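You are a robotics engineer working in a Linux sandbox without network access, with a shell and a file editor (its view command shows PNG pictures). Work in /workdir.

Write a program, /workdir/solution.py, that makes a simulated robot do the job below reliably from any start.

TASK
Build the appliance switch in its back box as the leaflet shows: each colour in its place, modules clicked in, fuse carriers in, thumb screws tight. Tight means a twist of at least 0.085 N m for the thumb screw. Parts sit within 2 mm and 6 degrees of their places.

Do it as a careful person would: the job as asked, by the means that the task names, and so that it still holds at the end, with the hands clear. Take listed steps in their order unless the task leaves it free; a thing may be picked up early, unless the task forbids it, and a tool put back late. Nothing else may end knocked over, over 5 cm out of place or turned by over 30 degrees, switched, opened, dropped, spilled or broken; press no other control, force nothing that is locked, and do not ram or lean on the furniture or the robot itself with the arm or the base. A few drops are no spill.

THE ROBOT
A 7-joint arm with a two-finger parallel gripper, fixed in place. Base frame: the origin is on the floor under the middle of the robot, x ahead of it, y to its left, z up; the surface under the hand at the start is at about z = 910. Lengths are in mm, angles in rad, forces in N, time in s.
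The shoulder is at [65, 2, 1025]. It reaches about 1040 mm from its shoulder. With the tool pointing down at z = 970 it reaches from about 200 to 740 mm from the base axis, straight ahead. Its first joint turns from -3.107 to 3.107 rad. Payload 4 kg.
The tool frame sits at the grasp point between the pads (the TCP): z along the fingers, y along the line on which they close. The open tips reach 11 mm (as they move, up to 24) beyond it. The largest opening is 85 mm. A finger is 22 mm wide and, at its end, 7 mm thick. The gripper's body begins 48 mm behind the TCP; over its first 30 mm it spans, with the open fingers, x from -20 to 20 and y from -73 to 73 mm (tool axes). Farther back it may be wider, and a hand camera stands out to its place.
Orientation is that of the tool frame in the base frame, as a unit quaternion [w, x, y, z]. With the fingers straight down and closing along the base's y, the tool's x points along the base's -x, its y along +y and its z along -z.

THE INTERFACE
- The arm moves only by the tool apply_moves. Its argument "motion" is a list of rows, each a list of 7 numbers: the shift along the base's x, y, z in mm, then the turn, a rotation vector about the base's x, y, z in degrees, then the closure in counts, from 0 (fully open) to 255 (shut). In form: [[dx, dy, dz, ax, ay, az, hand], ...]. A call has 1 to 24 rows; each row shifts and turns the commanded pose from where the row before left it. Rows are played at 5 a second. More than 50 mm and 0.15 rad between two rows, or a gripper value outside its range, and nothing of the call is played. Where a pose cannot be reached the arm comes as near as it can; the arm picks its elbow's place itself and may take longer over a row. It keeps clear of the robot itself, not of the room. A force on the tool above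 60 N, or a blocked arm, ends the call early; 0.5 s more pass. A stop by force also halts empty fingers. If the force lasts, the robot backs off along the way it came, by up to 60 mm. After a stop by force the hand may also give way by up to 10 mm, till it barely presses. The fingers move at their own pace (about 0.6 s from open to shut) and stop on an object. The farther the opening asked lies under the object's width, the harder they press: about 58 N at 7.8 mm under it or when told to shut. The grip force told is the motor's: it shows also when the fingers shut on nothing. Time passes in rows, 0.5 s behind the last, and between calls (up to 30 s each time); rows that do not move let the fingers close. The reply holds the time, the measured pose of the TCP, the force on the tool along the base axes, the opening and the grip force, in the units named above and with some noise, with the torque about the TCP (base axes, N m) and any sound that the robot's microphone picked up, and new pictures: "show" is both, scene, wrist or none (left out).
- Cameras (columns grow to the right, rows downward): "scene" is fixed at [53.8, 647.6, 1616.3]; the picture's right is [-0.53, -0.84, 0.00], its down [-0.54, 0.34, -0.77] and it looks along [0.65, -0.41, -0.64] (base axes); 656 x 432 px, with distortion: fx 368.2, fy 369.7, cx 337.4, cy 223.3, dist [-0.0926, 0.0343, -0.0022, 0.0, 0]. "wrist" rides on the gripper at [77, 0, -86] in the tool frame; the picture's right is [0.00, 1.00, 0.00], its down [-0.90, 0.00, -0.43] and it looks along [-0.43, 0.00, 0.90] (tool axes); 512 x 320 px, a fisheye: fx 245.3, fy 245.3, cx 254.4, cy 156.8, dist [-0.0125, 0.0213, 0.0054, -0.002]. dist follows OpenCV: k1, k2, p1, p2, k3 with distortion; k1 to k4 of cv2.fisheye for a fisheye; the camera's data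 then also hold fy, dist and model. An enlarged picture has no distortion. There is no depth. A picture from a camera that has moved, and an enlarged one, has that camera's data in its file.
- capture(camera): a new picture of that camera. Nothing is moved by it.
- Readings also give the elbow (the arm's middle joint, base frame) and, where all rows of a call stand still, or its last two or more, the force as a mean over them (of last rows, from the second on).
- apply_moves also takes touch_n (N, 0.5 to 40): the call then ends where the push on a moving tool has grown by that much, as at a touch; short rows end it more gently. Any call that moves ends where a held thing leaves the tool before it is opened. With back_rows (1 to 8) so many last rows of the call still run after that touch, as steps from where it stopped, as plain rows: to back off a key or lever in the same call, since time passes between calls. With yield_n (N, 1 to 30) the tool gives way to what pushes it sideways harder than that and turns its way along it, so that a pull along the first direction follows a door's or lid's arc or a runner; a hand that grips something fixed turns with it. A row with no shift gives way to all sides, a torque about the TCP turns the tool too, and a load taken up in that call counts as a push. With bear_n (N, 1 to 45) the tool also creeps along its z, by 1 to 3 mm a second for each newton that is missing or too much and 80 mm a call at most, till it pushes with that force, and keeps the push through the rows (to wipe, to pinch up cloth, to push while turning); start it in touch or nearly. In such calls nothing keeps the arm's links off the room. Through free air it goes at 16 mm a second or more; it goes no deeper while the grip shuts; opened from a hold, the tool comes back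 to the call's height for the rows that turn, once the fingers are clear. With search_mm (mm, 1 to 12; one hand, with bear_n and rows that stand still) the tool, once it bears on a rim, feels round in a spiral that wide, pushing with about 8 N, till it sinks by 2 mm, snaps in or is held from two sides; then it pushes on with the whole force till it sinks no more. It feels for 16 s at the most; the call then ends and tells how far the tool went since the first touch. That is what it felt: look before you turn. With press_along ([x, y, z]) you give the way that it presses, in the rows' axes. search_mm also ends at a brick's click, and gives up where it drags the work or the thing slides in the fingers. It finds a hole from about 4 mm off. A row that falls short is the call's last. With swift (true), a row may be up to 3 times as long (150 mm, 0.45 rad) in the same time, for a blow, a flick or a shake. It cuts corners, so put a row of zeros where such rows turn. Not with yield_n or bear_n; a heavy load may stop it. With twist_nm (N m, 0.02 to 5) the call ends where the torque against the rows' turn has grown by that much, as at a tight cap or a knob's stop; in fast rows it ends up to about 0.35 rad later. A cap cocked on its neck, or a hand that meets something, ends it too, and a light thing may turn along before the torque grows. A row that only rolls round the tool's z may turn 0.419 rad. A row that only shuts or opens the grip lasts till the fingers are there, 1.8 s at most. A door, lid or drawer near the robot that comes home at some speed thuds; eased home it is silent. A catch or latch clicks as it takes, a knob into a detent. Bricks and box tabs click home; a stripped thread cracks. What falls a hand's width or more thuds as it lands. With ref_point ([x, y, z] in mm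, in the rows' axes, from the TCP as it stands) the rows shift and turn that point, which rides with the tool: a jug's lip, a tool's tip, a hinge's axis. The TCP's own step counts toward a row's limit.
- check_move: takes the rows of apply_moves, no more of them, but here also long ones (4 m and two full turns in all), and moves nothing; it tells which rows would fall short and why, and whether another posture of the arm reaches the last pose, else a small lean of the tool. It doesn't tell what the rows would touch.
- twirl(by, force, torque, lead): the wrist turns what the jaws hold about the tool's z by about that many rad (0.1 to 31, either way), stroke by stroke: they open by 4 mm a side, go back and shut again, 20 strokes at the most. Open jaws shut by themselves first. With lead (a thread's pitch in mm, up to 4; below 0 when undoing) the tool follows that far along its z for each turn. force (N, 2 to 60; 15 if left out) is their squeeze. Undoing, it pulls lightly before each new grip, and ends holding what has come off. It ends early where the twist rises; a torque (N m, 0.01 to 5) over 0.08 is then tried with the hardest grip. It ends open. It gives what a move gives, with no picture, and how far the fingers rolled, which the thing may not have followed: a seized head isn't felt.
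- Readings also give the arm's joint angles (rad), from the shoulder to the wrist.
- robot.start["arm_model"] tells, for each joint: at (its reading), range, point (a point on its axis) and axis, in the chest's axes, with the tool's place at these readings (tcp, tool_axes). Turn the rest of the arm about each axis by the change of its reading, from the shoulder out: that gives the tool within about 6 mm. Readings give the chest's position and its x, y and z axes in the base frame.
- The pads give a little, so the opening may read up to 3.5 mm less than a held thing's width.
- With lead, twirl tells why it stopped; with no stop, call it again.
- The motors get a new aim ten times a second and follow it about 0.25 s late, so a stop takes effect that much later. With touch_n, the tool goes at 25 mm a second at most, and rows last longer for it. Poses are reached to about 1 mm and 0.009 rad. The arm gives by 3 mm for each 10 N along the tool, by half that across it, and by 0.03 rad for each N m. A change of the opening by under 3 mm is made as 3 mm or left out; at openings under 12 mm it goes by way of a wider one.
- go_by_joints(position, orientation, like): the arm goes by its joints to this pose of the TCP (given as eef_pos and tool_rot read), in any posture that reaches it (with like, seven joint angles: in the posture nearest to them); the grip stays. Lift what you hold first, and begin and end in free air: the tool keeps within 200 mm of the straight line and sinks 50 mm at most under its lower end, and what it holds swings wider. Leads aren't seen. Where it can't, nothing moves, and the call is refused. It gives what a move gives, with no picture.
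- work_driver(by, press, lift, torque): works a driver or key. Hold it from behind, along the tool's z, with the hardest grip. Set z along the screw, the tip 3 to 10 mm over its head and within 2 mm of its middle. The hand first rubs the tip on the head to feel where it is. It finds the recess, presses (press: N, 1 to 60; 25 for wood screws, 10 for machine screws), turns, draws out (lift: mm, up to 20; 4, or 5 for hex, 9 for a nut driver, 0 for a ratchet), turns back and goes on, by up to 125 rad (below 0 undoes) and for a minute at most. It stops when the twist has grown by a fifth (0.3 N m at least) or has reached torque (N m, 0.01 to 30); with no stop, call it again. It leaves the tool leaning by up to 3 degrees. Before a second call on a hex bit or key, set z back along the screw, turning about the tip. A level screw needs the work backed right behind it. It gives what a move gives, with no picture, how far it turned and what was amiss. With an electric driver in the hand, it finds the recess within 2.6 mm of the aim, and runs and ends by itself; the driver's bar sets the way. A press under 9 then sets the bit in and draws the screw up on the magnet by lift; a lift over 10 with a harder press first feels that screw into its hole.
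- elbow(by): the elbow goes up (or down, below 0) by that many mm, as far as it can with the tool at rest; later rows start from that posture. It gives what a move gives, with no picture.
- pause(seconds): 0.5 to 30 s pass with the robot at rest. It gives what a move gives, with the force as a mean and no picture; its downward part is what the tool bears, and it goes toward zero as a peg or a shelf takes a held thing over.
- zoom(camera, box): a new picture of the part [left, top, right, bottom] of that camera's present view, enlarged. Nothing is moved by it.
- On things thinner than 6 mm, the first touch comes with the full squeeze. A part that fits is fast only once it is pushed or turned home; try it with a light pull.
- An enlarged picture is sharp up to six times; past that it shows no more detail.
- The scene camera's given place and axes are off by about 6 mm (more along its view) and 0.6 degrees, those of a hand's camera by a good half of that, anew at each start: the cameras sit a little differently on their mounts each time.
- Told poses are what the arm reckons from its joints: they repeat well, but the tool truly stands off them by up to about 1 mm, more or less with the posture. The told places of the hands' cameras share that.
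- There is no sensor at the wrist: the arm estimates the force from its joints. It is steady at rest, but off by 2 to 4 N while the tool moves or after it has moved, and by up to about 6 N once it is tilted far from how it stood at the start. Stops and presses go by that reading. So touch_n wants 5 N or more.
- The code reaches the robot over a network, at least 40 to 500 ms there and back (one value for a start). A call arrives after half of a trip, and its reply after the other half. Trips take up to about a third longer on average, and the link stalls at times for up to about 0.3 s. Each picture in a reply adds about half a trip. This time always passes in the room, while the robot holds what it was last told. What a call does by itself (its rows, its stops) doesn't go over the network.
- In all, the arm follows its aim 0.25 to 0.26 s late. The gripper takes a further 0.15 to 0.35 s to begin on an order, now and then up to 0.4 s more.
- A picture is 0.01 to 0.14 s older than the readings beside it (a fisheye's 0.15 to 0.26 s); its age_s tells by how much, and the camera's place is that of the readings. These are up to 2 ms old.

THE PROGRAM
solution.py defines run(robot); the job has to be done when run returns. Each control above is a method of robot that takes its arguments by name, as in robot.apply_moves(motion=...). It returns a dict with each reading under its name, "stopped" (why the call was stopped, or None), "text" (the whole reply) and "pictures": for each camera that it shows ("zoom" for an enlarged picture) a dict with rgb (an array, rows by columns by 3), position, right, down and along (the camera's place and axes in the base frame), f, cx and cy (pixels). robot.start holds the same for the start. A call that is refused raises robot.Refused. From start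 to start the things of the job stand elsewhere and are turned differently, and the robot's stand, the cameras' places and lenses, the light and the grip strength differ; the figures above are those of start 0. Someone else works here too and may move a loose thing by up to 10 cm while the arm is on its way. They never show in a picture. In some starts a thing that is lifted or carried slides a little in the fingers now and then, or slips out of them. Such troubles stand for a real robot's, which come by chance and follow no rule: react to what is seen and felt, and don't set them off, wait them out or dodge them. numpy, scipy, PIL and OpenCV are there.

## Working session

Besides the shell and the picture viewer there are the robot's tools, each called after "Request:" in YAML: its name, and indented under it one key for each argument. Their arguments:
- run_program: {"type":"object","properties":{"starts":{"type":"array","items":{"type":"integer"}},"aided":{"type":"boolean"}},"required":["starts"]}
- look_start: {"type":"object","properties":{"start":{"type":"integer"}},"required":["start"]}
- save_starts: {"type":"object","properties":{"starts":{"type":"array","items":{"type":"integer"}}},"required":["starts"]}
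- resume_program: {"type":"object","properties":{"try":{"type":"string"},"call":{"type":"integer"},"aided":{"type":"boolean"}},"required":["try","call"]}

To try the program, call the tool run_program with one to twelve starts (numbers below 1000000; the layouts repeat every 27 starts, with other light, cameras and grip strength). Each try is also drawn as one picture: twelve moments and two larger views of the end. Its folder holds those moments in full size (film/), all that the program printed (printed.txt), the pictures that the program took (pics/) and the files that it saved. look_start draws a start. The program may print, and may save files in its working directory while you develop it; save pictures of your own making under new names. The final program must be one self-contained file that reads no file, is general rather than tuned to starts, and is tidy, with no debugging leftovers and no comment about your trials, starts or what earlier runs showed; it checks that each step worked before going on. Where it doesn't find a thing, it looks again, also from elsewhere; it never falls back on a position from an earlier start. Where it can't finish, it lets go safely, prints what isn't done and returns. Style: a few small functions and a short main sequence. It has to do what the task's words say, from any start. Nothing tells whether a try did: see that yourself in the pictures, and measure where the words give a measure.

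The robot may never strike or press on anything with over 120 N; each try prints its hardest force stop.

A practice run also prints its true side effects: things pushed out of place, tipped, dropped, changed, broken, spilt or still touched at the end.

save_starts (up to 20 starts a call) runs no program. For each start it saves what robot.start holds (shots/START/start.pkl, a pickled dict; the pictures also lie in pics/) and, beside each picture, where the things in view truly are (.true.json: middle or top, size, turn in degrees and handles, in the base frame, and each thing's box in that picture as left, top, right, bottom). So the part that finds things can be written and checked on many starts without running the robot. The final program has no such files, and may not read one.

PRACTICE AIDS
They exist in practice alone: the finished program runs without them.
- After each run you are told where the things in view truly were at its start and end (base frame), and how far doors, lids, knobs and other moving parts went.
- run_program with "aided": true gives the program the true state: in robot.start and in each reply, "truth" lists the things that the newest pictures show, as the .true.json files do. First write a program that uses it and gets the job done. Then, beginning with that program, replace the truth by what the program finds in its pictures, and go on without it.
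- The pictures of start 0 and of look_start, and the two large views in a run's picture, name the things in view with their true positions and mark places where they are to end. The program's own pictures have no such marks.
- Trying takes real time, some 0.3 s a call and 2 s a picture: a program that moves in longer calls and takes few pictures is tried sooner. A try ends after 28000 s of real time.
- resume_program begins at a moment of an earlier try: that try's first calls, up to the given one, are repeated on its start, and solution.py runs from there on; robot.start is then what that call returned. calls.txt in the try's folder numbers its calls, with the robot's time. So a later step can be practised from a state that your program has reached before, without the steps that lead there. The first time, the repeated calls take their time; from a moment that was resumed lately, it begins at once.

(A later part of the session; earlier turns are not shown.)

```bash
cd /workdir && cat src/d_arm.py src/e_kinds.py src/f_room.py
```

```text
# ---------------------------------------------------------------- the arm

SHOULDER, UPPER_ARM, FOREARM, HAND = np.array([60, 0, 1025.]), 420.7, 314.3, 309.5
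JOINT_LOW = np.array([-2.4, -0.65, -1, 0.3, -2.0, 0.35, -2.8])
JOINT_HIGH = np.array([2.4, 1.45, 1, 2.42, 2.0, 1.98, 2.8])


def joints_for(T):
    """Joint angles with the elbow upright, for one tool pose or a stack of them."""
    d = T[..., :3, 3] - HAND * T[..., :3, 2] - SHOULDER
    bend = np.arccos(np.clip(((d * d).sum(-1) - UPPER_ARM ** 2 - FOREARM ** 2) / (2 * UPPER_ARM * FOREARM), -1, 1))
    pan = np.arctan2(d[..., 1], d[..., 0])
    lean = np.arctan2(np.hypot(d[..., 0], d[..., 1]), d[..., 2]) - np.arctan2(
        FOREARM * np.sin(bend), UPPER_ARM + FOREARM * np.cos(bend))
    forearm = Rotation.from_euler("ZY", np.c_[pan.ravel(), np.ravel(lean + bend)]).inv().as_matrix()
    M = forearm.reshape(*pan.shape, 3, 3) @ (T[..., :3, :3] * [-1, -1, 1])
    return np.stack([pan, lean, 0 * pan, bend, -np.arctan2(M[..., 1, 2], M[..., 0, 2]),
                     np.arccos(np.clip(M[..., 2, 2], -1, 1)), -np.arctan2(M[..., 2, 1], -M[..., 2, 0])], -1)


def elbow_for(q):
    return shift(SHOULDER) @ turn(Z, np.degrees(q[0])) @ turn(Y, np.degrees(q[1])) @ shift(UPPER_ARM * Z) @ turn(
        Y, np.degrees(q[3]))


def pose_for(q):
    roll, bend, spin = np.degrees(q[4:])
    return elbow_for(q) @ shift(FOREARM * Z) @ turn(Z, -roll) @ turn(Y, bend) @ turn(Z, 180 - spin) @ shift(HAND * Z)


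def home(point):
    """The pose drawn in toward the robot from a point, with the camera on the far side."""
    return pose_for([np.radians(heading(point - SHOULDER)), -0.25, 0, 1.9, 0, 0.9, 0])


def leeway(T):
    """How far (rad) the arm stays inside its working range at these tool poses."""
    q = joints_for(T)
    return np.minimum(q - JOINT_LOW, JOINT_HIGH - q).min(-1)


def tip_reach(opening):
    """How far the finger tips stand beyond the TCP."""
    return min(24.0, np.sqrt(57.15 ** 2 - (opening / 2 - 4.9) ** 2) - 32.2)


@lru_cache(None)
def fingers(shut, wide):
    """The cuboids that the fingers sweep between two openings."""
    tip = tip_reach(shut)
    return np.array([cuboid((-x, x), (side * shut / 2, side * (wide / 2 + y)), (tip - 60, tip - back))
                     for side in (-1, 1) for x, y, back in ((11, 7, 0), (11, 10, 8), (20, 14, 34), (13, 33, 41))])


PALM = np.array([cuboid((-20, 20), (-73, 73), (-112, -48)), cuboid((-42, 42), (-42, 42), (-150, -70)),
                 cuboid((-50, 50), (-50, 50), (-360, -135)), cuboid((30, 85), (-48, 48), (-187, -133)),
                 cuboid((20, 97), (-22, 22), (-135, -68))])


def body(T, load):
    """The cuboids of the forearm, the palm and the load (given in the tool frame) at a tool pose."""
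    forearm = elbow_for(joints_for(T)) @ cuboid((-48, 48), (-58, 58), (-50, FOREARM + 15))
    return np.vstack([forearm[None], T @ PALM, T @ load])


def glide(start, goal):
    """Rows along a straight line, over which the wrist's joints turn evenly."""
    a, b = joints_for(start), joints_for(goal)
    distance, angle = apart(start, goal)
    n = int(max(distance / 47, angle / 8.2)) + 1
    while True:
        rows = [pose(pose_for(a + (b - a) * t)[:3, :3], start[:3, 3] + (goal - start)[:3, 3] * t)
                for t in np.linspace(0, 1, n + 1)]
        if max(apart(*pair)[1] for pair in zip(rows, rows[1:])) < 8.3:
            return rows[1:]
        n += 1 + n // 10


class Arm:
    """The robot's controls in terms of poses. T is the measured pose of the tool, aim the commanded one."""

    def __init__(self, robot):
        self.robot = robot
        self.read(robot.start)
        self.asked, self.lens = min(self.opening, 85), robot.start["pictures"]["wrist"]
        self.camera, wood = inv(self.T) @ camera_pose(self.lens), wood_colour(np.float32(self.lens["rgb"] / 255))
        self.gains = WOOD * wood[1] / wood

    def read(self, reply):
        self.reply, self.opening = reply, reply["opening"]
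        self.T = self.aim = pose(Rotation.from_quat(np.roll(reply["tool_rot"], -1)).as_matrix(), reply["eef_pos"])
        note(self)  # dev
        return reply["stopped"]

    def play(self, poses, **options):
        """Goes through the poses, one a row. Tells why it stopped early, if it did."""
        rows = [[*(T - last)[:3, 3], *untwist(T @ inv(last))[3:], round(255 - 3 * self.asked)]
                for last, T in zip([self.aim] + poses, poses)]
        for i in range(0, len(rows), 24):
            if self.read(self.robot.apply_moves(motion=np.array(rows[i:i + 24]).tolist(), **options)):
                return self.reply["stopped"]
        if "bear_n" not in options and max(apart(self.T, poses[-1])) < 2.5:
            self.aim = between(poses[-1], self.T, 0.35)

    def move(self, poses):
        if self.play(poses):
            raise Trouble(f"the move was stopped: {self.reply['stopped']}")

    def slide(self, goal, step=20):
        self.move(line(self.aim, goal, step))

    def feel(self, goal, force=6):
        """Goes straight toward the goal until it touches something. Gives the way that is left."""
        self.play(line(self.aim, goal, 20), touch_n=force)
        return apart(self.T, goal)[0]

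    def bear(self, force, rows, **options):
        """Pushes straight down. Tells whether something was heard to snap in."""
        self.play([self.aim] * rows, bear_n=force, press_along=[0, 0, -1], **options)
        return "snap" in self.reply["text"]

    def wiggle(self, force, radius):
        """Pushes down while the tool goes round its place in a widening circle."""
        rows = [shift(radius * min(1, k / 8) * turn(Z, 45 * k)[:3, 0]) @ self.aim for k in range(1, 17)]
        self.play(rows + [self.aim] * 2, bear_n=force, press_along=[0, 0, -1])

    def grip(self, opening):
        self.asked = min(max(opening, 0), 85)
        self.play([self.aim])

    def unwind(self):
        """Spins the hand to the middle of its range."""
        for _ in range(2):
            self.slide(self.aim @ turn(Z, np.degrees(self.reply["joint angles"][6]) * 0.9))

    def straighten(self):
        """Brings the elbow upright again where it has drifted aside. To be done in free air."""
        upright = joints_for(self.T)
        if abs(self.reply["joint angles"] - upright).max() > 0.6:
            with suppress(self.robot.Refused):
                self.read(self.robot.go_by_joints(
                    position=self.reply["eef_pos"], orientation=self.reply["tool_rot"], like=upright.tolist()))

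    def view(self, point, radius):
        """An enlarged wrist picture that shows a ball around the point."""
        v, size = carry(inv(self.T @ self.camera), point), np.array(self.lens["rgb"].shape[1::-1])
        middle = [self.lens["cx"], self.lens["cy"]] + self.lens["f"] * np.arctan2(norm(v[:2]), v[2]) * unit(v[:2])
        half = int(np.clip(self.lens["f"] * np.arctan2(radius, norm(v)), 44, size.min() / 2))
        middle = np.clip(middle, half, size - half).astype(int)
        picture = self.robot.zoom(camera="wrist", box=np.r_[middle - half, middle + half].tolist())["pictures"]["zoom"]
        hand = np.vstack([fingers(round(self.opening) - 1, round(self.opening) + 2), PALM[:2]])
        return View(picture, self.T @ self.camera, self.T @ hand, self.gains)


# ---------------------------------------------------------------- the parts

@dataclass(frozen=True, eq=False)
class Grasp:
    T: np.ndarray  # the tool's pose in the part's frame
    width: float
    cost: float


@dataclass(frozen=True, eq=False)
class Kind:
    name: str
    shape: Shape
    rests: tuple  # the ways in which it can lie, each with the period of its turn about the vertical
    steady: int  # how many of those it may be put down in
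    grasps: list  # to move it about
    finals: list  # to put it into its seat
    host: Shape  # what it goes into
    entry: float  # how far above its seat it meets the host
    push: float = 0
    proud: float = 0  # how far above its seat it is let go
    period: int = 360  # the turn that leaves it the same in its seat


@dataclass(eq=False)
class Part:
    kind: Kind
    T: np.ndarray
    seated: bool = False
    sure: bool = False  # whether it has been seen from close by
    faults: int = 0  # how often it could not be fitted
    felt: float = 0  # how far above its seat it was last felt

    @property
    def middle(self):
        return carry(self.T, self.kind.shape.middle)

    @property
    def cuboids(self):
        return self.T @ self.kind.shape.cuboids


SLANTS = (-60, -45, -32, -18, 0, 18, 32, 45, 60)


def grasps(point, across, width, way=-Z, tilts=(0,), cost=0):
    """Grasps that close along across, and come in along way with the fingers' leading corners to the point."""
    found = []
    for tilt, y in product(tilts, (across, -across)):
        z = carry(turn(across, tilt), way)
        side = z - (z @ way) * way
        found.append(Grasp(aimed(point + 11 * (side - norm(side) * way) - tip_reach(width) * z, z, y), width, cost))
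    return found


def all_round(centre, across, width, reach, cost=0):
    return [grasp for way in (X, Y, Z, -X, -Y, -Z) if not way @ across
            for grasp in grasps(centre + reach * way, across, width, way, SLANTS, cost)]


def edgeways(centre, across, width, reach):
    """Grasps that come in over the edges of a part, by which it can be rolled onto its next side."""
    ways = [carry(turn(across, angle), np.roll(across, 1)) for angle in range(45, 360, 90)]
    return [grasp for way in ways for grasp in grasps(centre + reach * way, across, width, way, (-13, 0, 13), 1)]


def module(name, shape):
    top = shape.corners[:, 2].max()
    return Kind(name, shape, ((turn(Y, -84.3), 360), (SAME, 180), (turn(X, 81.5), 360), (turn(Y, 180), 180)), 2,
                all_round(Z, Y, 42, 8) + all_round(Z, X, 26, 8, 0.3) + all_round((top - 22) / 2 * Z, Z, top + 22, 7, 1.5)
                + grasps(Z + 7 * X, Y, 42, -X, SLANTS[3:6], 1.5) + edgeways(Z, Y, 42, 4),
                grasps(3 * Z, Y, 32), FRAME, entry=22, push=40)


MODULES, FUSES = module("module", MODULE), module("fuse module", FUSE)
LABELS = {RED: "OVEN", BLUE: "FRIDGE", GREEN: "WASHER", YELLOW: "HOOD"}
SWITCHES = {paint: module(f"{name} switch", SWITCH)
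            for paint, name in ((RED, "red"), (BLUE, "blue"), (GREEN, "green"), (YELLOW, "yellow"))}
FRAMES = Kind("grid frame", FRAME, ((SAME, 180),), 1,
              [g for x, width in ((-14, 33), (0, 61), (14, 33)) for g in grasps(x * X + 1.5 * Z, X, width, -Z, SLANTS)]
              + [g for x in (-50, -25, 0, 25, 50) for g in grasps(x * X + 1.5 * Z, Y, 52.6, -Z, SLANTS, abs(x) / 50)],
              grasps(1.5 * Z, X, 61, -Z, SLANTS[3:6]), BOX, entry=7.6, push=10, period=180)
PLATE_GRASPS = [g for y in (-ROW_Y, ROW_Y) for g in grasps(np.array([14, y, 2.5]), X, 33.4)]
PLATES = Kind("face plate", PLATE, ((SAME, 180),), 1,
              [g for y in (-ROW_Y, ROW_Y) for g in grasps(np.array([14, y, 1.5]), X, 33.4, -Z, (-18, 18), 1)],
              PLATE_GRASPS, BOX, entry=17.5, proud=11.5)
SCREWS = Kind("thumb screw", SCREW, ((turn(X, 90), 360), (turn(X, 180), 1)), 1,
              [g for z, across, width, tilts, cost in ((29.5, X, 14, (-45, -22, 0, 22), 0), (21, X, 14, (0,), 1),
                                                       (38, X, 14, (0,), 1), (17.5, Z, 35, SLANTS, 1.5),
                                                       (0, X, 3.5, (0,), 2), (4.5, X, 3.5, (-45, 45), 2))
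               for g in grasps(z * Z - 5.4 * Y, across, width, -Y, tilts, cost)],
              grasps(29.5 * Z - 5.4 * Y, X, 14, -Y, (45, 60)), PLATE, entry=15.4, proud=4.4, period=20)
ON_RAIL = turn(X, 105), 360  # the rest of a screw whose shank lies on a grid frame
CARRIERS = Kind("fuse carrier", CARRIER, ((SAME, 180), (turn(Y, 90), 90), (turn(Y, -90), 0)), 3,
                all_round(12 * Z, Y, 24, 4) + all_round(12 * Z, X, 12, 4)
                + edgeways(12 * Z, Y, 24, -3.5) + edgeways(12 * Z, X, 12, -3.5)
                + grasps(19.5 * Z, Y, 24, -Z, SLANTS[3:6], 1.5) + grasps(19.5 * Z, X, 12, -Z, SLANTS[3:6], 1.5),
                grasps(15 * Z, Y, 24) + grasps(15 * Z, X, 12), FUSE, entry=12, push=25, period=180)
BOXES = Kind("back box", BOX, (), 0, [], [], None, 0)

LEVEL = 49.5  # of the grid frames' top
STEPS = ([(FRAMES, shift(0, y, LEVEL - 8)) for y in (ROW_Y, -ROW_Y)]
         + [(SWITCHES[paint], shift(x, y, LEVEL))
            for paint, x, y in ((RED, -42, ROW_Y), (BLUE, 14, ROW_Y), (GREEN, -42, -ROW_Y), (YELLOW, 14, -ROW_Y))]
         + [(FUSES, shift(x, y, LEVEL)) for y in (ROW_Y, -ROW_Y) for x in (-14, 42)]
         + [(PLATES, shift(0, 0, LEVEL))]
         + [(SCREWS, shift(x, 0, LEVEL - 7.4)) for x in (-SCREW_X, SCREW_X)]
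         + [(CARRIERS, shift(x, y, LEVEL + 2)) for y in (ROW_Y, -ROW_Y) for x in (-14, 42)])


def laid(shape, R, point):
    """The shape turned by R, with its middle over the point and its underside level with it."""
    T = R @ shift(-shape.middle)
    return shift(point - carry(T, shape.corners)[:, 2].min() * Z) @ T
# ---------------------------------------------------------------- the room

TOP_HEIGHT = 910
TOP = cuboid((-2000, 2000), (-2000, 2000), (-200, -2))
ROOM = np.array([cuboid((-2000, 2000), (445, 900), (0, 900)), cuboid((-2000, 310), (128, 900), (498, 900)),
                 cuboid((-2000, 310), (95, 900), (525, 900))])
FIXTURES = np.array([cuboid((-96, 96), (-90, 90), (0, 18)), cuboid((232, 339), (-102, 31), (0, 22)),
                     cuboid((233, 317), (75, 106), (0, 22)), cuboid((-700, -428), (-3, 246), (0, 84)),
                     cuboid((-472, -438), (-112, -78), (0, 15)), cuboid((-700, -490), (-118, -65), (0, 100))])
LEAFLET_LEAN = turn(X, -29.5)
HOVER = 60  # how far back from a grasp the hand looks at it


def ways(start, goal, bench):
    """Ways between two tool poses, as rows: straight, over the things, along the front, and roundabout."""
    def over(T, height, forward=0):
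        return shift(max(0, bench[2, 3] + height - T[2, 3]) * Z - forward * bench[:3, 1]) @ T

    ends, random = (start, goal), np.random.default_rng(0)
    detours = [(height, []) for height in (0, 100, 125, 80, 140, 160)]
    detours += [(low, [over(T, high, max(0, (inv(bench) @ T)[1, 3] - 20)) for T in ends])
                for high, low in product((110, 140, 180), (110, 70, 0))]
    detours += [(random.uniform(60, 130), [shift(bench[:3, 0] * random.uniform(-80, 80)) @ over(
        T, random.uniform(100, 200), random.uniform(0, 150)) for T in ends]) for _ in range(25)]
    detours += [(height, [home(T[:3, 3]) for T in ends]) for height in (0, 110)]
    for height, vias in detours:
        corners = [start, over(start, height), *vias, over(goal, height), goal]
        legs = [glide(a, b) for a, b in zip(corners, corners[1:]) if max(apart(a, b)) > 0.01] or [[goal]]
        yield [T for leg in legs for T in leg + leg[-1:]]


class Cell:
    """The arm and what is known of the things around it. A held part's pose is kept in the tool frame."""

    def __init__(self, robot):
        self.arm, self.parts, self.held, self.grasp, self.bench = Arm(robot), [], None, None, SAME
        self.at_first, self.before = {}, None  # the first survey, and the overview after the last step that was done
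        self.leaflet = shift(0, 205, 0) @ LEAFLET_LEAN @ cuboid((-400, 400), (0, 60), (0, 320))
        globals()['CELL'] = self  # dev

    @property
    def loose(self):
        return [part for part in self.parts if not part.seated]

    def things(self, *without):
        """The cuboids of all that stands on the work top."""
        return np.vstack([[self.bench @ self.leaflet], self.bench @ FIXTURES,
                          *(part.cuboids for part in self.parts if part not in without)])

    def obstacles(self, *without):
        return np.vstack([[self.bench @ TOP], self.bench @ ROOM, self.things(*without)])

    def load(self):
        """The cuboids of the fingers and of what they hold, in the tool frame."""
        openings = sorted((round(self.arm.opening), round(self.arm.asked)))
        return np.vstack([fingers(*openings), self.held.cuboids if self.held else NOTHING])

    def route(self, goal):
        """Rows from the tool to the goal: the simplest way with ample room, else the roomiest; or None."""
        start, load, obstacles = self.arm.aim, self.load(), self.obstacles()
        ends, best = [(T, gap(body(T, load), obstacles)) for T in (start, goal)], (0.7, None)
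        slack = min(0, *leeway(np.array([start, goal]))) - 0.04
        for rows in ways(start, goal, self.bench):
            if leeway(np.array(rows)).min() < slack:
                continue
            lack = 0
            for T in rows + [between(a, b, 0.5) for a, b in zip([start] + rows, rows)]:
                need = min(25, *(room + 0.2 * norm((T - end)[:3, 3]) for end, room in ends))
                lack = max(lack, (need - 1 - gap(body(T, load), obstacles)) / max(need, 2))
                if lack >= best[0]:
                    break
            else:
                best = lack, rows + [goal]
                if lack < 0.3:
                    break
        return best[1]

    def travel(self, goal):
        rows = self.route(goal)
        if not rows:
            raise Trouble("there is no free way")
        self.arm.move(rows)

    def rise(self):
        """Lifts the tool clear of the things on the work top, as far as the cabinet above allows."""
        rows = line(self.arm.aim, raised(self.arm.aim, max(0, self.bench[2, 3] + 140 - self.arm.aim[2, 3])), 15)
        self.arm.play([T for T in rows if gap(body(T, NOTHING), self.bench @ ROOM) > 8] or [self.arm.aim])

    def look(self, point, distance, radius, lean=(30, 0, 0)):
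        """A view of the point. The tool leans outward, leans sideways and is spun about as given."""
        load, obstacles, options = self.load(), self.obstacles(), []
        radial = turn(Z, heading(point - SHOULDER))
        for *angles, share in product(range(0, 61, 15), range(-30, 31, 15), range(-120, 121, 30), (1, 0.8)):
            R = radial @ turn(Y, -angles[0]) @ turn(X, 180 + angles[1]) @ turn(Z, angles[2]) @ self.arm.camera
            T = pose(R[:3, :3], point - distance * share * R[:3, 2]) @ inv(self.arm.camera)
            options.append((norm(np.subtract(angles, lean) / (15, 15, 30)) + 8 * (1 - share), T))
        for _, T in sorted(options, key=lambda option: option[0]):
            if leeway(T) > 0.1 and gap(body(T, load), obstacles) > 20 and self.route(T):
                self.travel(T)
                return self.arm.view(point, radius)
        raise Trouble("there is no place to look from")
```

```bash
cd /workdir && cat src/g_sight.py src/h_plan.py
```

```text
# ---------------------------------------------------------------- finding things

def label_match(view, T, word):
    """How well a rocker at this pose shows the word, read along its y."""
    face = view.sample(view.rgb, carry(T, np.mgrid[-5:5:40j, -11:11:88j, 17.5:18].T[0].swapaxes(0, 1)))
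    ink = norm(face - np.median(face, (0, 1)), axis=2)
    text = cv2.putText(np.zeros((60, 260), np.float32), word, (5, 45), cv2.FONT_HERSHEY_SIMPLEX, 1.5, 1, 6)
    crops = []
    for image in (ink, text):
        x, y, width, height = cv2.boundingRect(np.uint8(image >= image.max() / 2))
        crops.append(cv2.resize(image[y:y + height, x:x + width], (48, 10), interpolation=cv2.INTER_AREA).ravel())
    return np.corrcoef(crops)[0, 1]


def identify_module(view, part, covers):
    """Sets a module's kind by the colour of its rocker, and turns its pose so that the label reads right."""
    eye = carry(inv(part.T), view.eye)
    points = np.stack(np.meshgrid(np.linspace(-7, 7, 8), np.linspace(-11, 11, 8), (15, 16, 17)), -1).reshape(1, -1, 3)
    seen = (SWITCH.cast(eye, points[0] - eye)[0] == ANY) & view.sees(carry(part.T, points[0]), covers)
    if seen.sum() > 10:
        shares = view.sample(view.paints, carry(part.T, points))[0, seen].mean(0)
        paint = max(SWITCHES, key=lambda paint: shares[paint])
        coloured = shares[paint] > (0.08 if seen.sum() > 60 else 0.15)
        part.kind = SWITCHES[paint] if coloured else FUSES if seen.sum() > 60 else part.kind
        part.share = round(float(shares[paint]), 2), int(seen.sum())  # dev
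        if coloured and seen.all() and unit(eye)[2] > 0.7 and norm(eye) < 240:
            matches = [label_match(view, part.T @ turn(Z, angle), LABELS[paint]) for angle in (0, 180)]
            part.share += tuple(np.round(matches, 2).tolist())  # dev
            if matches[1] > max(matches[0] + 0.15, 0.4):
                part.T = part.T @ turn(Z, 180)


def identify_carrier(view, part, covers):
    """Turns a fuse carrier's pose so that its brass contacts are where they show. Tells whether they do."""
    side = np.sign(carry(inv(part.T), view.eye)[0])
    spots = np.array([[(6 * side, y, z) for y in (-9, -8, -7, 7, 8, 9) for z in (1.5, 2.5, 3.5)]])
    poses = [part.T @ shift(12 * Z) @ turn(X, angle) @ shift(-12 * Z) for angle in range(0, 360, 90)]
    points = np.vstack([carry(T, spots) for T in poses])
    red, green, blue = cv2.split(view.sample(view.rgb, points))
    brass = ((green - blue) / (red - blue + 0.01)).mean(1)
    brass = brass - np.roll(brass, 2)
    part.share = [round(float(b), 2) for b in brass[:2]], round(float(abs(unit(view.eye - part.middle) @ part.T[:3, 0])), 2)  # dev
    facing = abs(unit(view.eye - part.middle) @ part.T[:3, 0]) > 0.35 and view.sees(points, covers).all()
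    clear = facing and np.diff(np.sort(brass))[-1] > 0.07
    if clear:
        part.T = poses[brass.argmax()]
    return clear


def identify(view, part, covers):
    if part.kind.host is FRAME:
        identify_module(view, part, covers)
    if part.kind is CARRIERS:
        part.sure = part.sure or identify_carrier(view, part, covers)
    else:
        part.sure = part.sure or part.kind is not MODULES and (part.kind.host is FRAME or norm(view.eye - part.middle) < 240)


def rests_at(cell, kind, point):
    """The poses in which a part may lie on the work top under a point."""
    point, step = point * (1, 1, 0) + cell.bench[2, 3] * Z, 6 if kind.shape.radius > 50 else 15
    framed = kind is SCREWS and any(p.kind is FRAMES and gap(p.cuboids, shift(point)[None]) < 12 for p in cell.loose)
    return [laid(kind.shape, pose(cell.bench[:3, :3]) @ turn(Z, angle - 90) @ rest, point)
            for rest, period in kind.rests + (ON_RAIL,) * framed for angle in range(0, period, step)]


def locate(cell, view, part, covers, known=True):
    """Moves a part to where the picture shows it, trying all its rests if need be. Tells whether it is there."""
    shape, T, support, match = part.kind.shape, part.T, 0, 0
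    sigma = 1.5, 1.5, 0.3, 0.5, 0.5, 2 if shape.radius > 50 else 5
    if known:
        T, match = search(view, shape, [T], 6, covers)[0]
        T, support = likeliest(refine([view], shape, start, sigma, covers) for start in (part.T, T))
    if support < 0.7:
        other, other_match = search(view, shape, rests_at(cell, part.kind, part.middle), 0.8 * shape.radius, covers)[0]
        if other_match > max(match, 0.25):
            other, other_support = refine([view], shape, other, sigma, covers)
            if other_support > support + 0.05:
                T, support, match, part.sure = other, other_support, other_match, False
    part.match, part.support = match, support  # dev
    if support < (0.55 if match < 0.25 else 0.35 if part.kind is not SCREWS else 0.42 if known else 0.48):
        return False
    part.T = T
    identify(view, part, covers)
    return True


SIGNS = ((PLATES, (LIGHT,), 60, 0.6), (CARRIERS, (ORANGE,), 5, 0.45), (MODULES, (DARK, LIGHT, *SWITCHES), 12, 0.8),
         (FRAMES, (DARK,), 18, 0.3), (SCREWS, (METAL,), 5, 0.45))


def on_top(cell, points):
    """Which points are over the part of the work top where things may lie."""
    return (abs(carry(inv(cell.bench), points)[..., :2] - (-25, 110)) < (415, 245)).all(-1)


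def in_sight(view, part, covers):
    return view.sees(carry(part.T, part.kind.shape.corners), covers).mean() > 0.8


def covers_for(cell, part):
    """What may hide a part. A screw shows on a grid frame and through its windows, and hides little itself."""
    clear = [other for other in cell.loose if other.kind is (FRAMES if part.kind is SCREWS else SCREWS)]
    return grown(cell.things(part, *clear), -0.3)


def discover(cell, view, kind, paints, size, least):
    """Adds the parts of a kind that show in the picture, where its paints are not those of a known thing."""
    shape, level = kind.shape, cell.bench[2, 3]
    grid = view.ground(view.onto(view.eye + view.T[:3, 2], level), 130, 2)[0]
    free = view.sees(grid) & on_top(cell, grid)
    signs, untried = view.paints[..., paints].max(2), np.ones(free.shape)
    for _ in range(12):
        part = Part(kind, SAME)
        covers = covers_for(cell, part)
        heat = view.sample(signs * (1 - view.mask(grown(covers, 3))), grid)[..., 0] * free
        heat = (blur(heat, size / 3) - (kind is SCREWS) * blur(view.sample(signs, grid)[..., 0], 8) / 2) * untried
        if heat.max() < least:
            break
        seed = grid[np.unravel_index(heat.argmax(), heat.shape)]
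        untried *= norm(grid - seed, axis=2) > shape.radius
        part.T = shift(view.onto(seed, level + 8) - shape.middle)
        with suppress(Trouble):
            if locate(cell, view, part, covers, False) and in_sight(view, part, NOTHING):
                cell.parts.append(part)
                log('  new', show(cell, part))  # dev


def alike(kind, other):
    return kind is other or kind.host is other.host is FRAME


def needed(kind):
    return sum(alike(kind, other) for other, _ in STEPS)


def observe(cell, view, target=None):
    """Brings what is known of the loose parts up to date with the picture."""
    for kind, *sign in SIGNS:
        for part in cell.loose:
            if kind is SCREWS and part.kind is FRAMES:
                view.fade(part.cuboids)
        for part in cell.loose:
            if alike(part.kind, kind) and (part is target or in_sight(view, part, covers_for(cell, part))):
                with suppress(Trouble):
                    if not locate(cell, view, part, covers_for(cell, part)):
                        cell.parts.remove(part)
                    log('  seen' if part in cell.parts else '  gone', show(cell, part))  # dev
        if sum(part.seated and alike(part.kind, kind) for part in cell.parts) < needed(kind):
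            discover(cell, view, kind, *sign)
    for part in cell.loose:
        if part.kind is SCREWS and gap(part.cuboids, covers_for(cell, part)[1:]) < -5:  # it can't be inside another thing
            cell.parts.remove(part)
            log('  inside', show(cell, part))  # dev


def missing(cell):
    """The signs of the shapes of which fewer usable parts are known than the job needs."""
    usable = [part.kind for part in cell.parts if part.seated or part.faults < 3]
    return [sign for sign in SIGNS if sum(alike(kind, sign[0]) for kind in usable) < needed(sign[0])]


def check_doubts(cell):
    """Looks closely, from several sides, at the parts that are not yet sure."""
    for lean in ((30, 0, 0), (15, 30, 0), (15, -30, 0), (60, 0, 0)):
        for part in cell.loose:
            if part in cell.parts and not part.sure:
                with suppress(Trouble):
                    observe(cell, cell.look(part.middle, 190, part.kind.shape.radius + 40, lean), part)


def survey(cell, spin=0, thorough=False):
    """Looks over the work top, nearest places first, until no part is missing. Gives the views by their places."""
    places, views = [(x, y, 10) for x in (-350, -185, -20, 145, 310) for y in (-30, 175)] + [(270, 290, 10)], {}
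    place = carry(inv(cell.bench), cell.arm.T[:3, 3])
    while places and (thorough or missing(cell)):
        place = places.pop(norm(np.subtract(places, place), axis=1).argmin())
        with suppress(Trouble):
            views[place] = cell.look(carry(cell.bench, place), 330, 190, (45, 0, spin))
            observe(cell, views[place])
        if not thorough and not missing(cell):
            check_doubts(cell)
    check_doubts(cell)
    return views


def overview(cell):
    """The view of the whole box, always from the same place."""
    cell.arm.asked = 85
    return cell.look(carry(cell.bench, 50 * Z), 270, 140, (0, 0, 0))


# ---------------------------------------------------------------- finding what has fallen onto other things

def strongest(cell, view, sign, news):
    """How strongly the paints of a kind show in the new pixels of a picture, and the point where they do."""
    heat = blur(news * view.paints[..., sign[1]].max(2), min(sign[2], 12) / 1.5 * view.f / 300)
    pixel = np.unravel_index(heat.argmax(), heat.shape)[::-1]
    points = view.eye + np.arange(100, 700)[:, None] * unit(view.T[:3, :3] @ np.r_[pixel - view.centre, view.f])
    return heat.max(), points[hidden(cell.obstacles(), view.eye, points).argmax()]


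def lying_poses(cell, view, kind, seed):
    """Poses at any tilt that the picture suggests over the seed, each at the depths where it touches something."""
    shape, random, obstacles = kind.shape, np.random.default_rng(0), cell.obstacles()
    for lift in (6, 22, 38):
        poses = [shift(seed + lift * unit(view.eye - seed))
                 @ turn(random.normal(size=3), max(0, random.uniform(-300, 1000)) / shape.radius)
                 @ turn(Z, random.uniform(0, 360)) @ rest @ shift(-shape.middle)
                 for rest, _ in kind.rests * (900 // len(kind.rests))]
        for (T, _), depth in product(search(view, shape, poses, shape.radius, NOTHING)[:6], range(-20, 21, 4)):
            T = shift(depth * unit(carry(T, shape.middle) - view.eye)) @ T
            if -2.5 - shape.radius / 20 < gap(T @ shape.cuboids, obstacles, 3) < 1.5:
                yield T


def fit_freely(cell, views, shape, poses, size):
    """The poses fitted to the views with all their freedom, the best first."""
    covers, fits = grown(cell.things(), -1), []
    for T in poses:
        with suppress(Trouble):
            fits.append(refine(views, shape, T, [size] * 3 + [150 / shape.radius] * 3, covers))
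    return sorted(fits, key=lambda fit: -fit[1])


def rummage(cell, view, sign, news):
    """Looks for a part that lies anyhow, on or against other things, where a picture shows something new."""
    kind, shape, (heat, seed) = sign[0], sign[0].shape, strongest(cell, view, sign, news)
    log('rummage', kind.name, heat, carry(inv(cell.bench), seed))  # dev
    if heat < 0.25:
        return
    views = [view] + [cell.look(seed + 20 * Z, 210, shape.radius + 45, (15, side, 0)) for side in (30, -30)]
    view = copy(view)
    view.paints = view.paints * np.float32(0.4 + 0.6 * news[..., None])
    fits = fit_freely(cell, views, shape, lying_poses(cell, view, kind, seed), 2)
    slips = (-28, 0, 28) if kind in (FRAMES, PLATES) else (0,)  # one window is like the next
    T, support = best(fit_freely(cell, views, shape, [T @ shift(x * X) for T, _ in fits[:4] for x in slips], 1.2))
    log('rummaged', [round(float(fit[1]), 2) for fit in fits[:3]], support)  # dev
    if support > 0.45:
        cell.parts.append(Part(kind, T))
        for side_view in views[1:]:
            identify(side_view, cell.parts[-1], covers_for(cell, cell.parts[-1]))
        log('  fallen', show(cell, cell.parts[-1]))  # dev


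def square(cell, middle, half):
    return carry(cell.bench, np.add(middle, [(x, y, 0) for x in (-half, half) for y in (-half, half)]))


def search_box(cell):
    """Looks for missing parts where the box and its board look different than after the last step."""
    board = cell.bench @ FIXTURES[:1] @ shift(Z) @ np.diag([1.05, 1.05, 2, 1])
    for sign in missing(cell):
        view = overview(cell)
        known = view.mask(grown(np.vstack([NOTHING, *(part.cuboids for part in cell.loose)]), 3))
        rummage(cell, view, sign, view.changes(cell.before, square(cell, 55 * Z, 90)) * view.mask(board) * (1 - known))


def search_clutter(cell, views):
    """Looks for missing parts among the other things, first where a survey looks different than the first one."""
    top, options = cell.bench[None] @ cuboid((-430, 385), (-130, 350), (0, 1)), []
    known = grown(np.vstack([part.cuboids for part in cell.parts]), 2)
    for place, view in views.items():
        changes = view.changes(cell.at_first[place], square(cell, place, 100)) if place in cell.at_first else 0
        options.append((view, (0.3 + 0.7 * changes) * view.mask(top) * (1 - view.mask(known))))
    for _ in range(3):
        for sign in missing(cell):
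            view, news = max(options, key=lambda option: strongest(cell, option[0], sign, option[1])[0])
            tried = shift(strongest(cell, view, sign, news)[1])[None] @ np.diag([20, 20, 20, 1])
            rummage(cell, view, sign, news)
            options = [(view, news * (1 - view.mask(tried))) for view, news in options]


# ---------------------------------------------------------------- finding the bench

def calibrate(cell):
    """Finds how the camera sits on the hand and where the box stands, from views all round it."""
    views, fits, corners = [], [], np.array([[x, y, 45] for x in (-65, 65) for y in (-65, 65)])
    for lean in ((30, 0, 0), (0, 0, 120), (0, 0, 0), (0, 0, -120), (45, 0, -60)):
        views.append(cell.look(carry(cell.bench, 45 * Z), 210, 110, lean))
        starts = [(fits[0][0] if fits else cell.bench) @ shift(x, y, 0) for x, y in product((-9, 0, 9), repeat=2)]
        fits.append(best(refine(views[-1:], BOX, T, (4, 4, 4, 0.3, 0.3, 1.2)) for T in starts))
    sigma = np.array([3, 3, 6, 0.4, 0.4, 0.4, 20, 20, 1, 0.01, 0.01, 5])

    def apparent(view, x):
        return view.T @ inv(twist(x[:6])) @ inv(view.T) @ cell.bench @ twist(x[6:])

    def misses(x):
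        pixels = [view.project(carry(apparent(view, x), corners)) - view.project(carry(T, corners))
                  for view, (T, _) in zip(views, fits)]
        return np.r_[x / sigma, 2 * np.ravel(pixels)]

    for _ in range(2):
        x = least_squares(misses, 0 * sigma, loss="soft_l1").x
        log('mount', x, abs(misses(x)[12:]).reshape(len(views), -1).max(1) / 2, np.array([f[1] for f in fits]))  # dev
        fits = [refine([view], BOX, apparent(view, x), (1, 1, 1, 0.2, 0.2, 0.3)) for view in views]
    if np.median([support for _, support in fits]) < 0.5:
        raise Trouble("that is not the back box")
    cell.arm.camera, cell.bench = cell.arm.camera @ twist(x[:6]), cell.bench @ twist(x[6:])


def place_leaflet(cell):
    """Narrows the room that is kept free for the leaflet to where it stands."""
    poses = [cell.bench @ shift(x, 238, 0) @ turn(Z, angle) @ LEAFLET_LEAN for x in range(-260, 141, 50) for angle in range(-9, 10, 3)]
    for x in (0, -120, 100):
        with suppress(Trouble):
            view = cell.look(carry(cell.bench, (x, 230, 20)), 420, 1000, (45, 0, 0))
            T, support = refine([view], LEAFLET, search(view, LEAFLET_FOOT, poses, 30, NOTHING, 4)[0][0], (4, 4, 0.2, 0.5, 0.5, 1.5))
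            log('leaflet', untwist(inv(cell.bench) @ T @ inv(LEAFLET_LEAN)), support)  # dev
            if support > 0.6:
                cell.leaflet = inv(cell.bench) @ T @ cuboid((-222, 222), (-6, 40), (0, 312))
                return


def find_bench(cell):
    """Looks ahead and to the sides until it finds the box and the face plate on its stand."""
    arm = cell.arm
    arm.unwind()
    for pan in (0, -40, 40, -20, 20, -65, 65):
        with suppress(Trouble):
            ahead = SHOULDER * (1, 1, 0) + carry(turn(Z, pan), 430 * X) + TOP_HEIGHT * Z
            arm.move(glide(arm.aim, home(ahead)) + [home(ahead)] * 2)
            arm.straighten()
            view = arm.view(carry(arm.T @ arm.camera, 400 * Z), 1000)
            cell.bench = search(view, BENCH, [laid(BENCH, turn(Z, pan + angle), ahead) for angle in range(-135, -44, 3)], 330, NOTHING, 3)[0][0]
            support = refine([view], BOX, cell.bench, (6, 6, 3, 0.3, 0.3, 1.5))[1]
            log('lookout', pan, untwist(cell.bench), support)  # dev
            if support > 0.4:
                cell.parts = [Part(BOXES, cell.bench, True)]
                calibrate(cell)
                cell.parts = [Part(BOXES, cell.bench, True), Part(PLATES, cell.bench @ PLATE_STAND, sure=True)]
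                return
    raise Trouble("the back box was not found")
# ---------------------------------------------------------------- planning

def resting_places(cell, part, near, *rests):
    """Poses for the part, in its steady rests and these, at a few places that have room and are in easy reach."""
    things, shape, places = cell.things(part), part.kind.shape, []
    points = carry(cell.bench, [(x, y, 0) for x in range(-380, 341, 20) for y in range(-40, 201, 20)])
    merits = np.array([gap(shift(point)[None] @ cuboid((-1, 1), (-1, 1), (0, 40)), things, min(shape.radius + 35, 70))
                       - max(abs(norm((point - SHOULDER)[:2]) - 450), 70) / 4 - norm(point - near) / 40
                       for point in points])
    rests += tuple(rest for rest, _ in part.kind.rests[:part.kind.steady])
    turns = [turn(Z, angle) @ rest for rest in rests for angle in range(0, 360, 30)]
    while len(places) < 5 * len(turns) and merits.max() > -40:
        spot = points[merits.argmax()]
        merits[norm(points - spot, axis=1) < 55] = -np.inf
        places += [T for T in (laid(shape, R, spot) for R in turns) if gap(T @ shape.cuboids, things) > 12]
    return places


def rides(screw, frame):
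    """Whether the one is a screw that lies across the other, a grid frame."""
    return screw.kind is SCREWS and frame.kind is FRAMES and gap(raised(screw.cuboids, -7), frame.cuboids) < -1.5


def beneath(cell, part):
    return [frame for frame in cell.loose if rides(part, frame)]


def clearance(cell, part, tool, width):
    """How much room the hand has around the part, just clear of it, and on its way in."""
    tips, obstacles = tool @ fingers(width, width + 5), cell.obstacles(part, *beneath(cell, part))
    if lowest(tips) < cell.bench[2, 3] + 0.3:
        return 0
    return min(gap(tips, obstacles[1:]), *(gap(body(T, NOTHING), obstacles) - 2 for T in (tool, backed(tool, HOVER))))


def way_out(cell, part, tool):
    """Rows that take the gripped part up, sliding it out first where something overhangs it; or None."""
    things, cuboids = cell.things(part, *beneath(cell, part)), grown(part.cuboids, -1.5)
    eaves = [grown(other.cuboids, 6) for other in cell.loose if other.kind is PLATES and other is not part]
    for obstacles, length, angle in product((np.vstack([things, *eaves]), things), (0, 20, 40, 60), range(0, 360, 45)):
        aside = length * turn(Z, angle)[:3, 0]
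        moves = [shift(2 * Z + aside * k / 4) for k in range(1, 5)] + [shift(z * Z + aside) for z in (8, 14, 20, 30, 45)]
        if all(gap(M @ cuboids, obstacles) > min(length / 5, 0 if M[2, 3] < 10 else 4) for M in moves) and all(
                leeway(M @ tool) > 0 for M in moves):
            return [M @ tool for M in moves[0 if length else 4:]]


def effort(tools):
    """The cost of tool poses by their tilt and their reach."""
    spare = np.minimum.reduce([leeway(T) for T in (tools, backed(tools, HOVER), raised(tools, 45))])
    return np.where((spare > 0.02) & (tools[..., 2, 2] < -0.3), 2 + tools[..., 2, 2] + 3 * (0.25 - spare).clip(0), np.inf)


def skewed(cell, part):
    """Grasps that are a little askew to the part, for where the arm cannot meet it squarely."""
    found = []
    for grasp, angle in product(part.kind.grasps, (-13, 13)):
        tool, tip = part.T @ grasp.T, tip_reach(grasp.width) - 5
        for axis in (tool[2, :3], X):
            T = backed(backed(tool, -tip) @ turn(axis, angle), tip)
            lift = max(0, cell.bench[2, 3] + 0.5 - lowest(T @ fingers(grasp.width + 2, grasp.width + 7)))
            if lift < 3:
                found.append(Grasp(inv(part.T) @ raised(T, lift), grasp.width + 2, grasp.cost + 2))
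    return found


def equal_poses(part):
    """The poses that describe a part equally well: a screw is round, and its grasps take its y to point up."""
    if part.kind is not SCREWS:
        return [part.T]
    level = heading(part.T[2, 1::-1] * (1, -1))
    return [part.T @ turn(Z, level + spin) for spin in range(0, 360 if abs(part.T[2, 2]) > 0.8 else 1, 40)]


def plan(cell, part, seat=None):
    """The first hop of a part toward its seat, or else to a free place some way off; or None."""
    kind = part.kind
    seats = [] if seat is None else [raised(seat @ turn(Z, angle), kind.proud + 1) for angle in range(0, 360, kind.period)]
    for awkward in (False, True):  # the second round allows skewed grasps, and laying it down as it lies
        places = [T for T in resting_places(cell, part, part.middle, *[pose(part.T[:3, :3])] * awkward)
                  if seats or norm((T - part.T)[:3, 3]) > 80]
        for part.T in equal_poses(part):
            hop = first_hop(cell, part, seats, places, kind.finals + kind.grasps + skewed(cell, part) * awkward)
            if hop:
                return hop


def first_hop(cell, part, seats, places, choices):
    """Finds the cheapest way through a graph whose nodes are poses and grasps. Gives its first grasp,
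    the pose to put the part in, and whether that is the last."""
    poses = np.array([part.T, *seats, *places])
    costs = effort(poses[:, None] @ np.array([grasp.T for grasp in choices])) + [grasp.cost for grasp in choices]
    costs[1:len(seats) + 1, len(part.kind.finals):] = np.inf
    if beneath(cell, part):  # the frame is in the way of all but the shank
        costs[0, [grasp.width > 6 for grasp in choices]] = np.inf
    unchecked, n = np.ones(costs.shape, bool), len(poses)
    while n > 1:
        rows, columns = np.nonzero(np.isfinite(costs))
        graph = csr_matrix((costs[rows, columns], (rows, columns + n)), (n + len(choices),) * 2)
        totals, before = csgraph.dijkstra(graph, False, 0, True)
        path = [1 + totals[1:len(seats) + 1 if seats else n].argmin()]
        if np.isinf(totals[path[0]]):
            break
        while path[0]:
            path.insert(0, before[path[0]])
        edges = [(min(pair), max(pair) - n) for pair in zip(path, path[1:])]
        if not any(unchecked[edge] for edge in edges):
            log('plan', part.kind.name, [(int(p), int(g), round(float(costs[p, g]), 1)) for p, g in edges], (~unchecked).sum())  # dev
            return choices[path[1] - n], poses[path[2]], len(path) == 3
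        for p, g in filter(unchecked.__getitem__, edges):
            room = clearance(cell, part, poses[p] @ choices[g].T, choices[g].width)
            costs[p, g], unchecked[p, g] = costs[p, g] + 5 / room if room > 0.7 else np.inf, False
```

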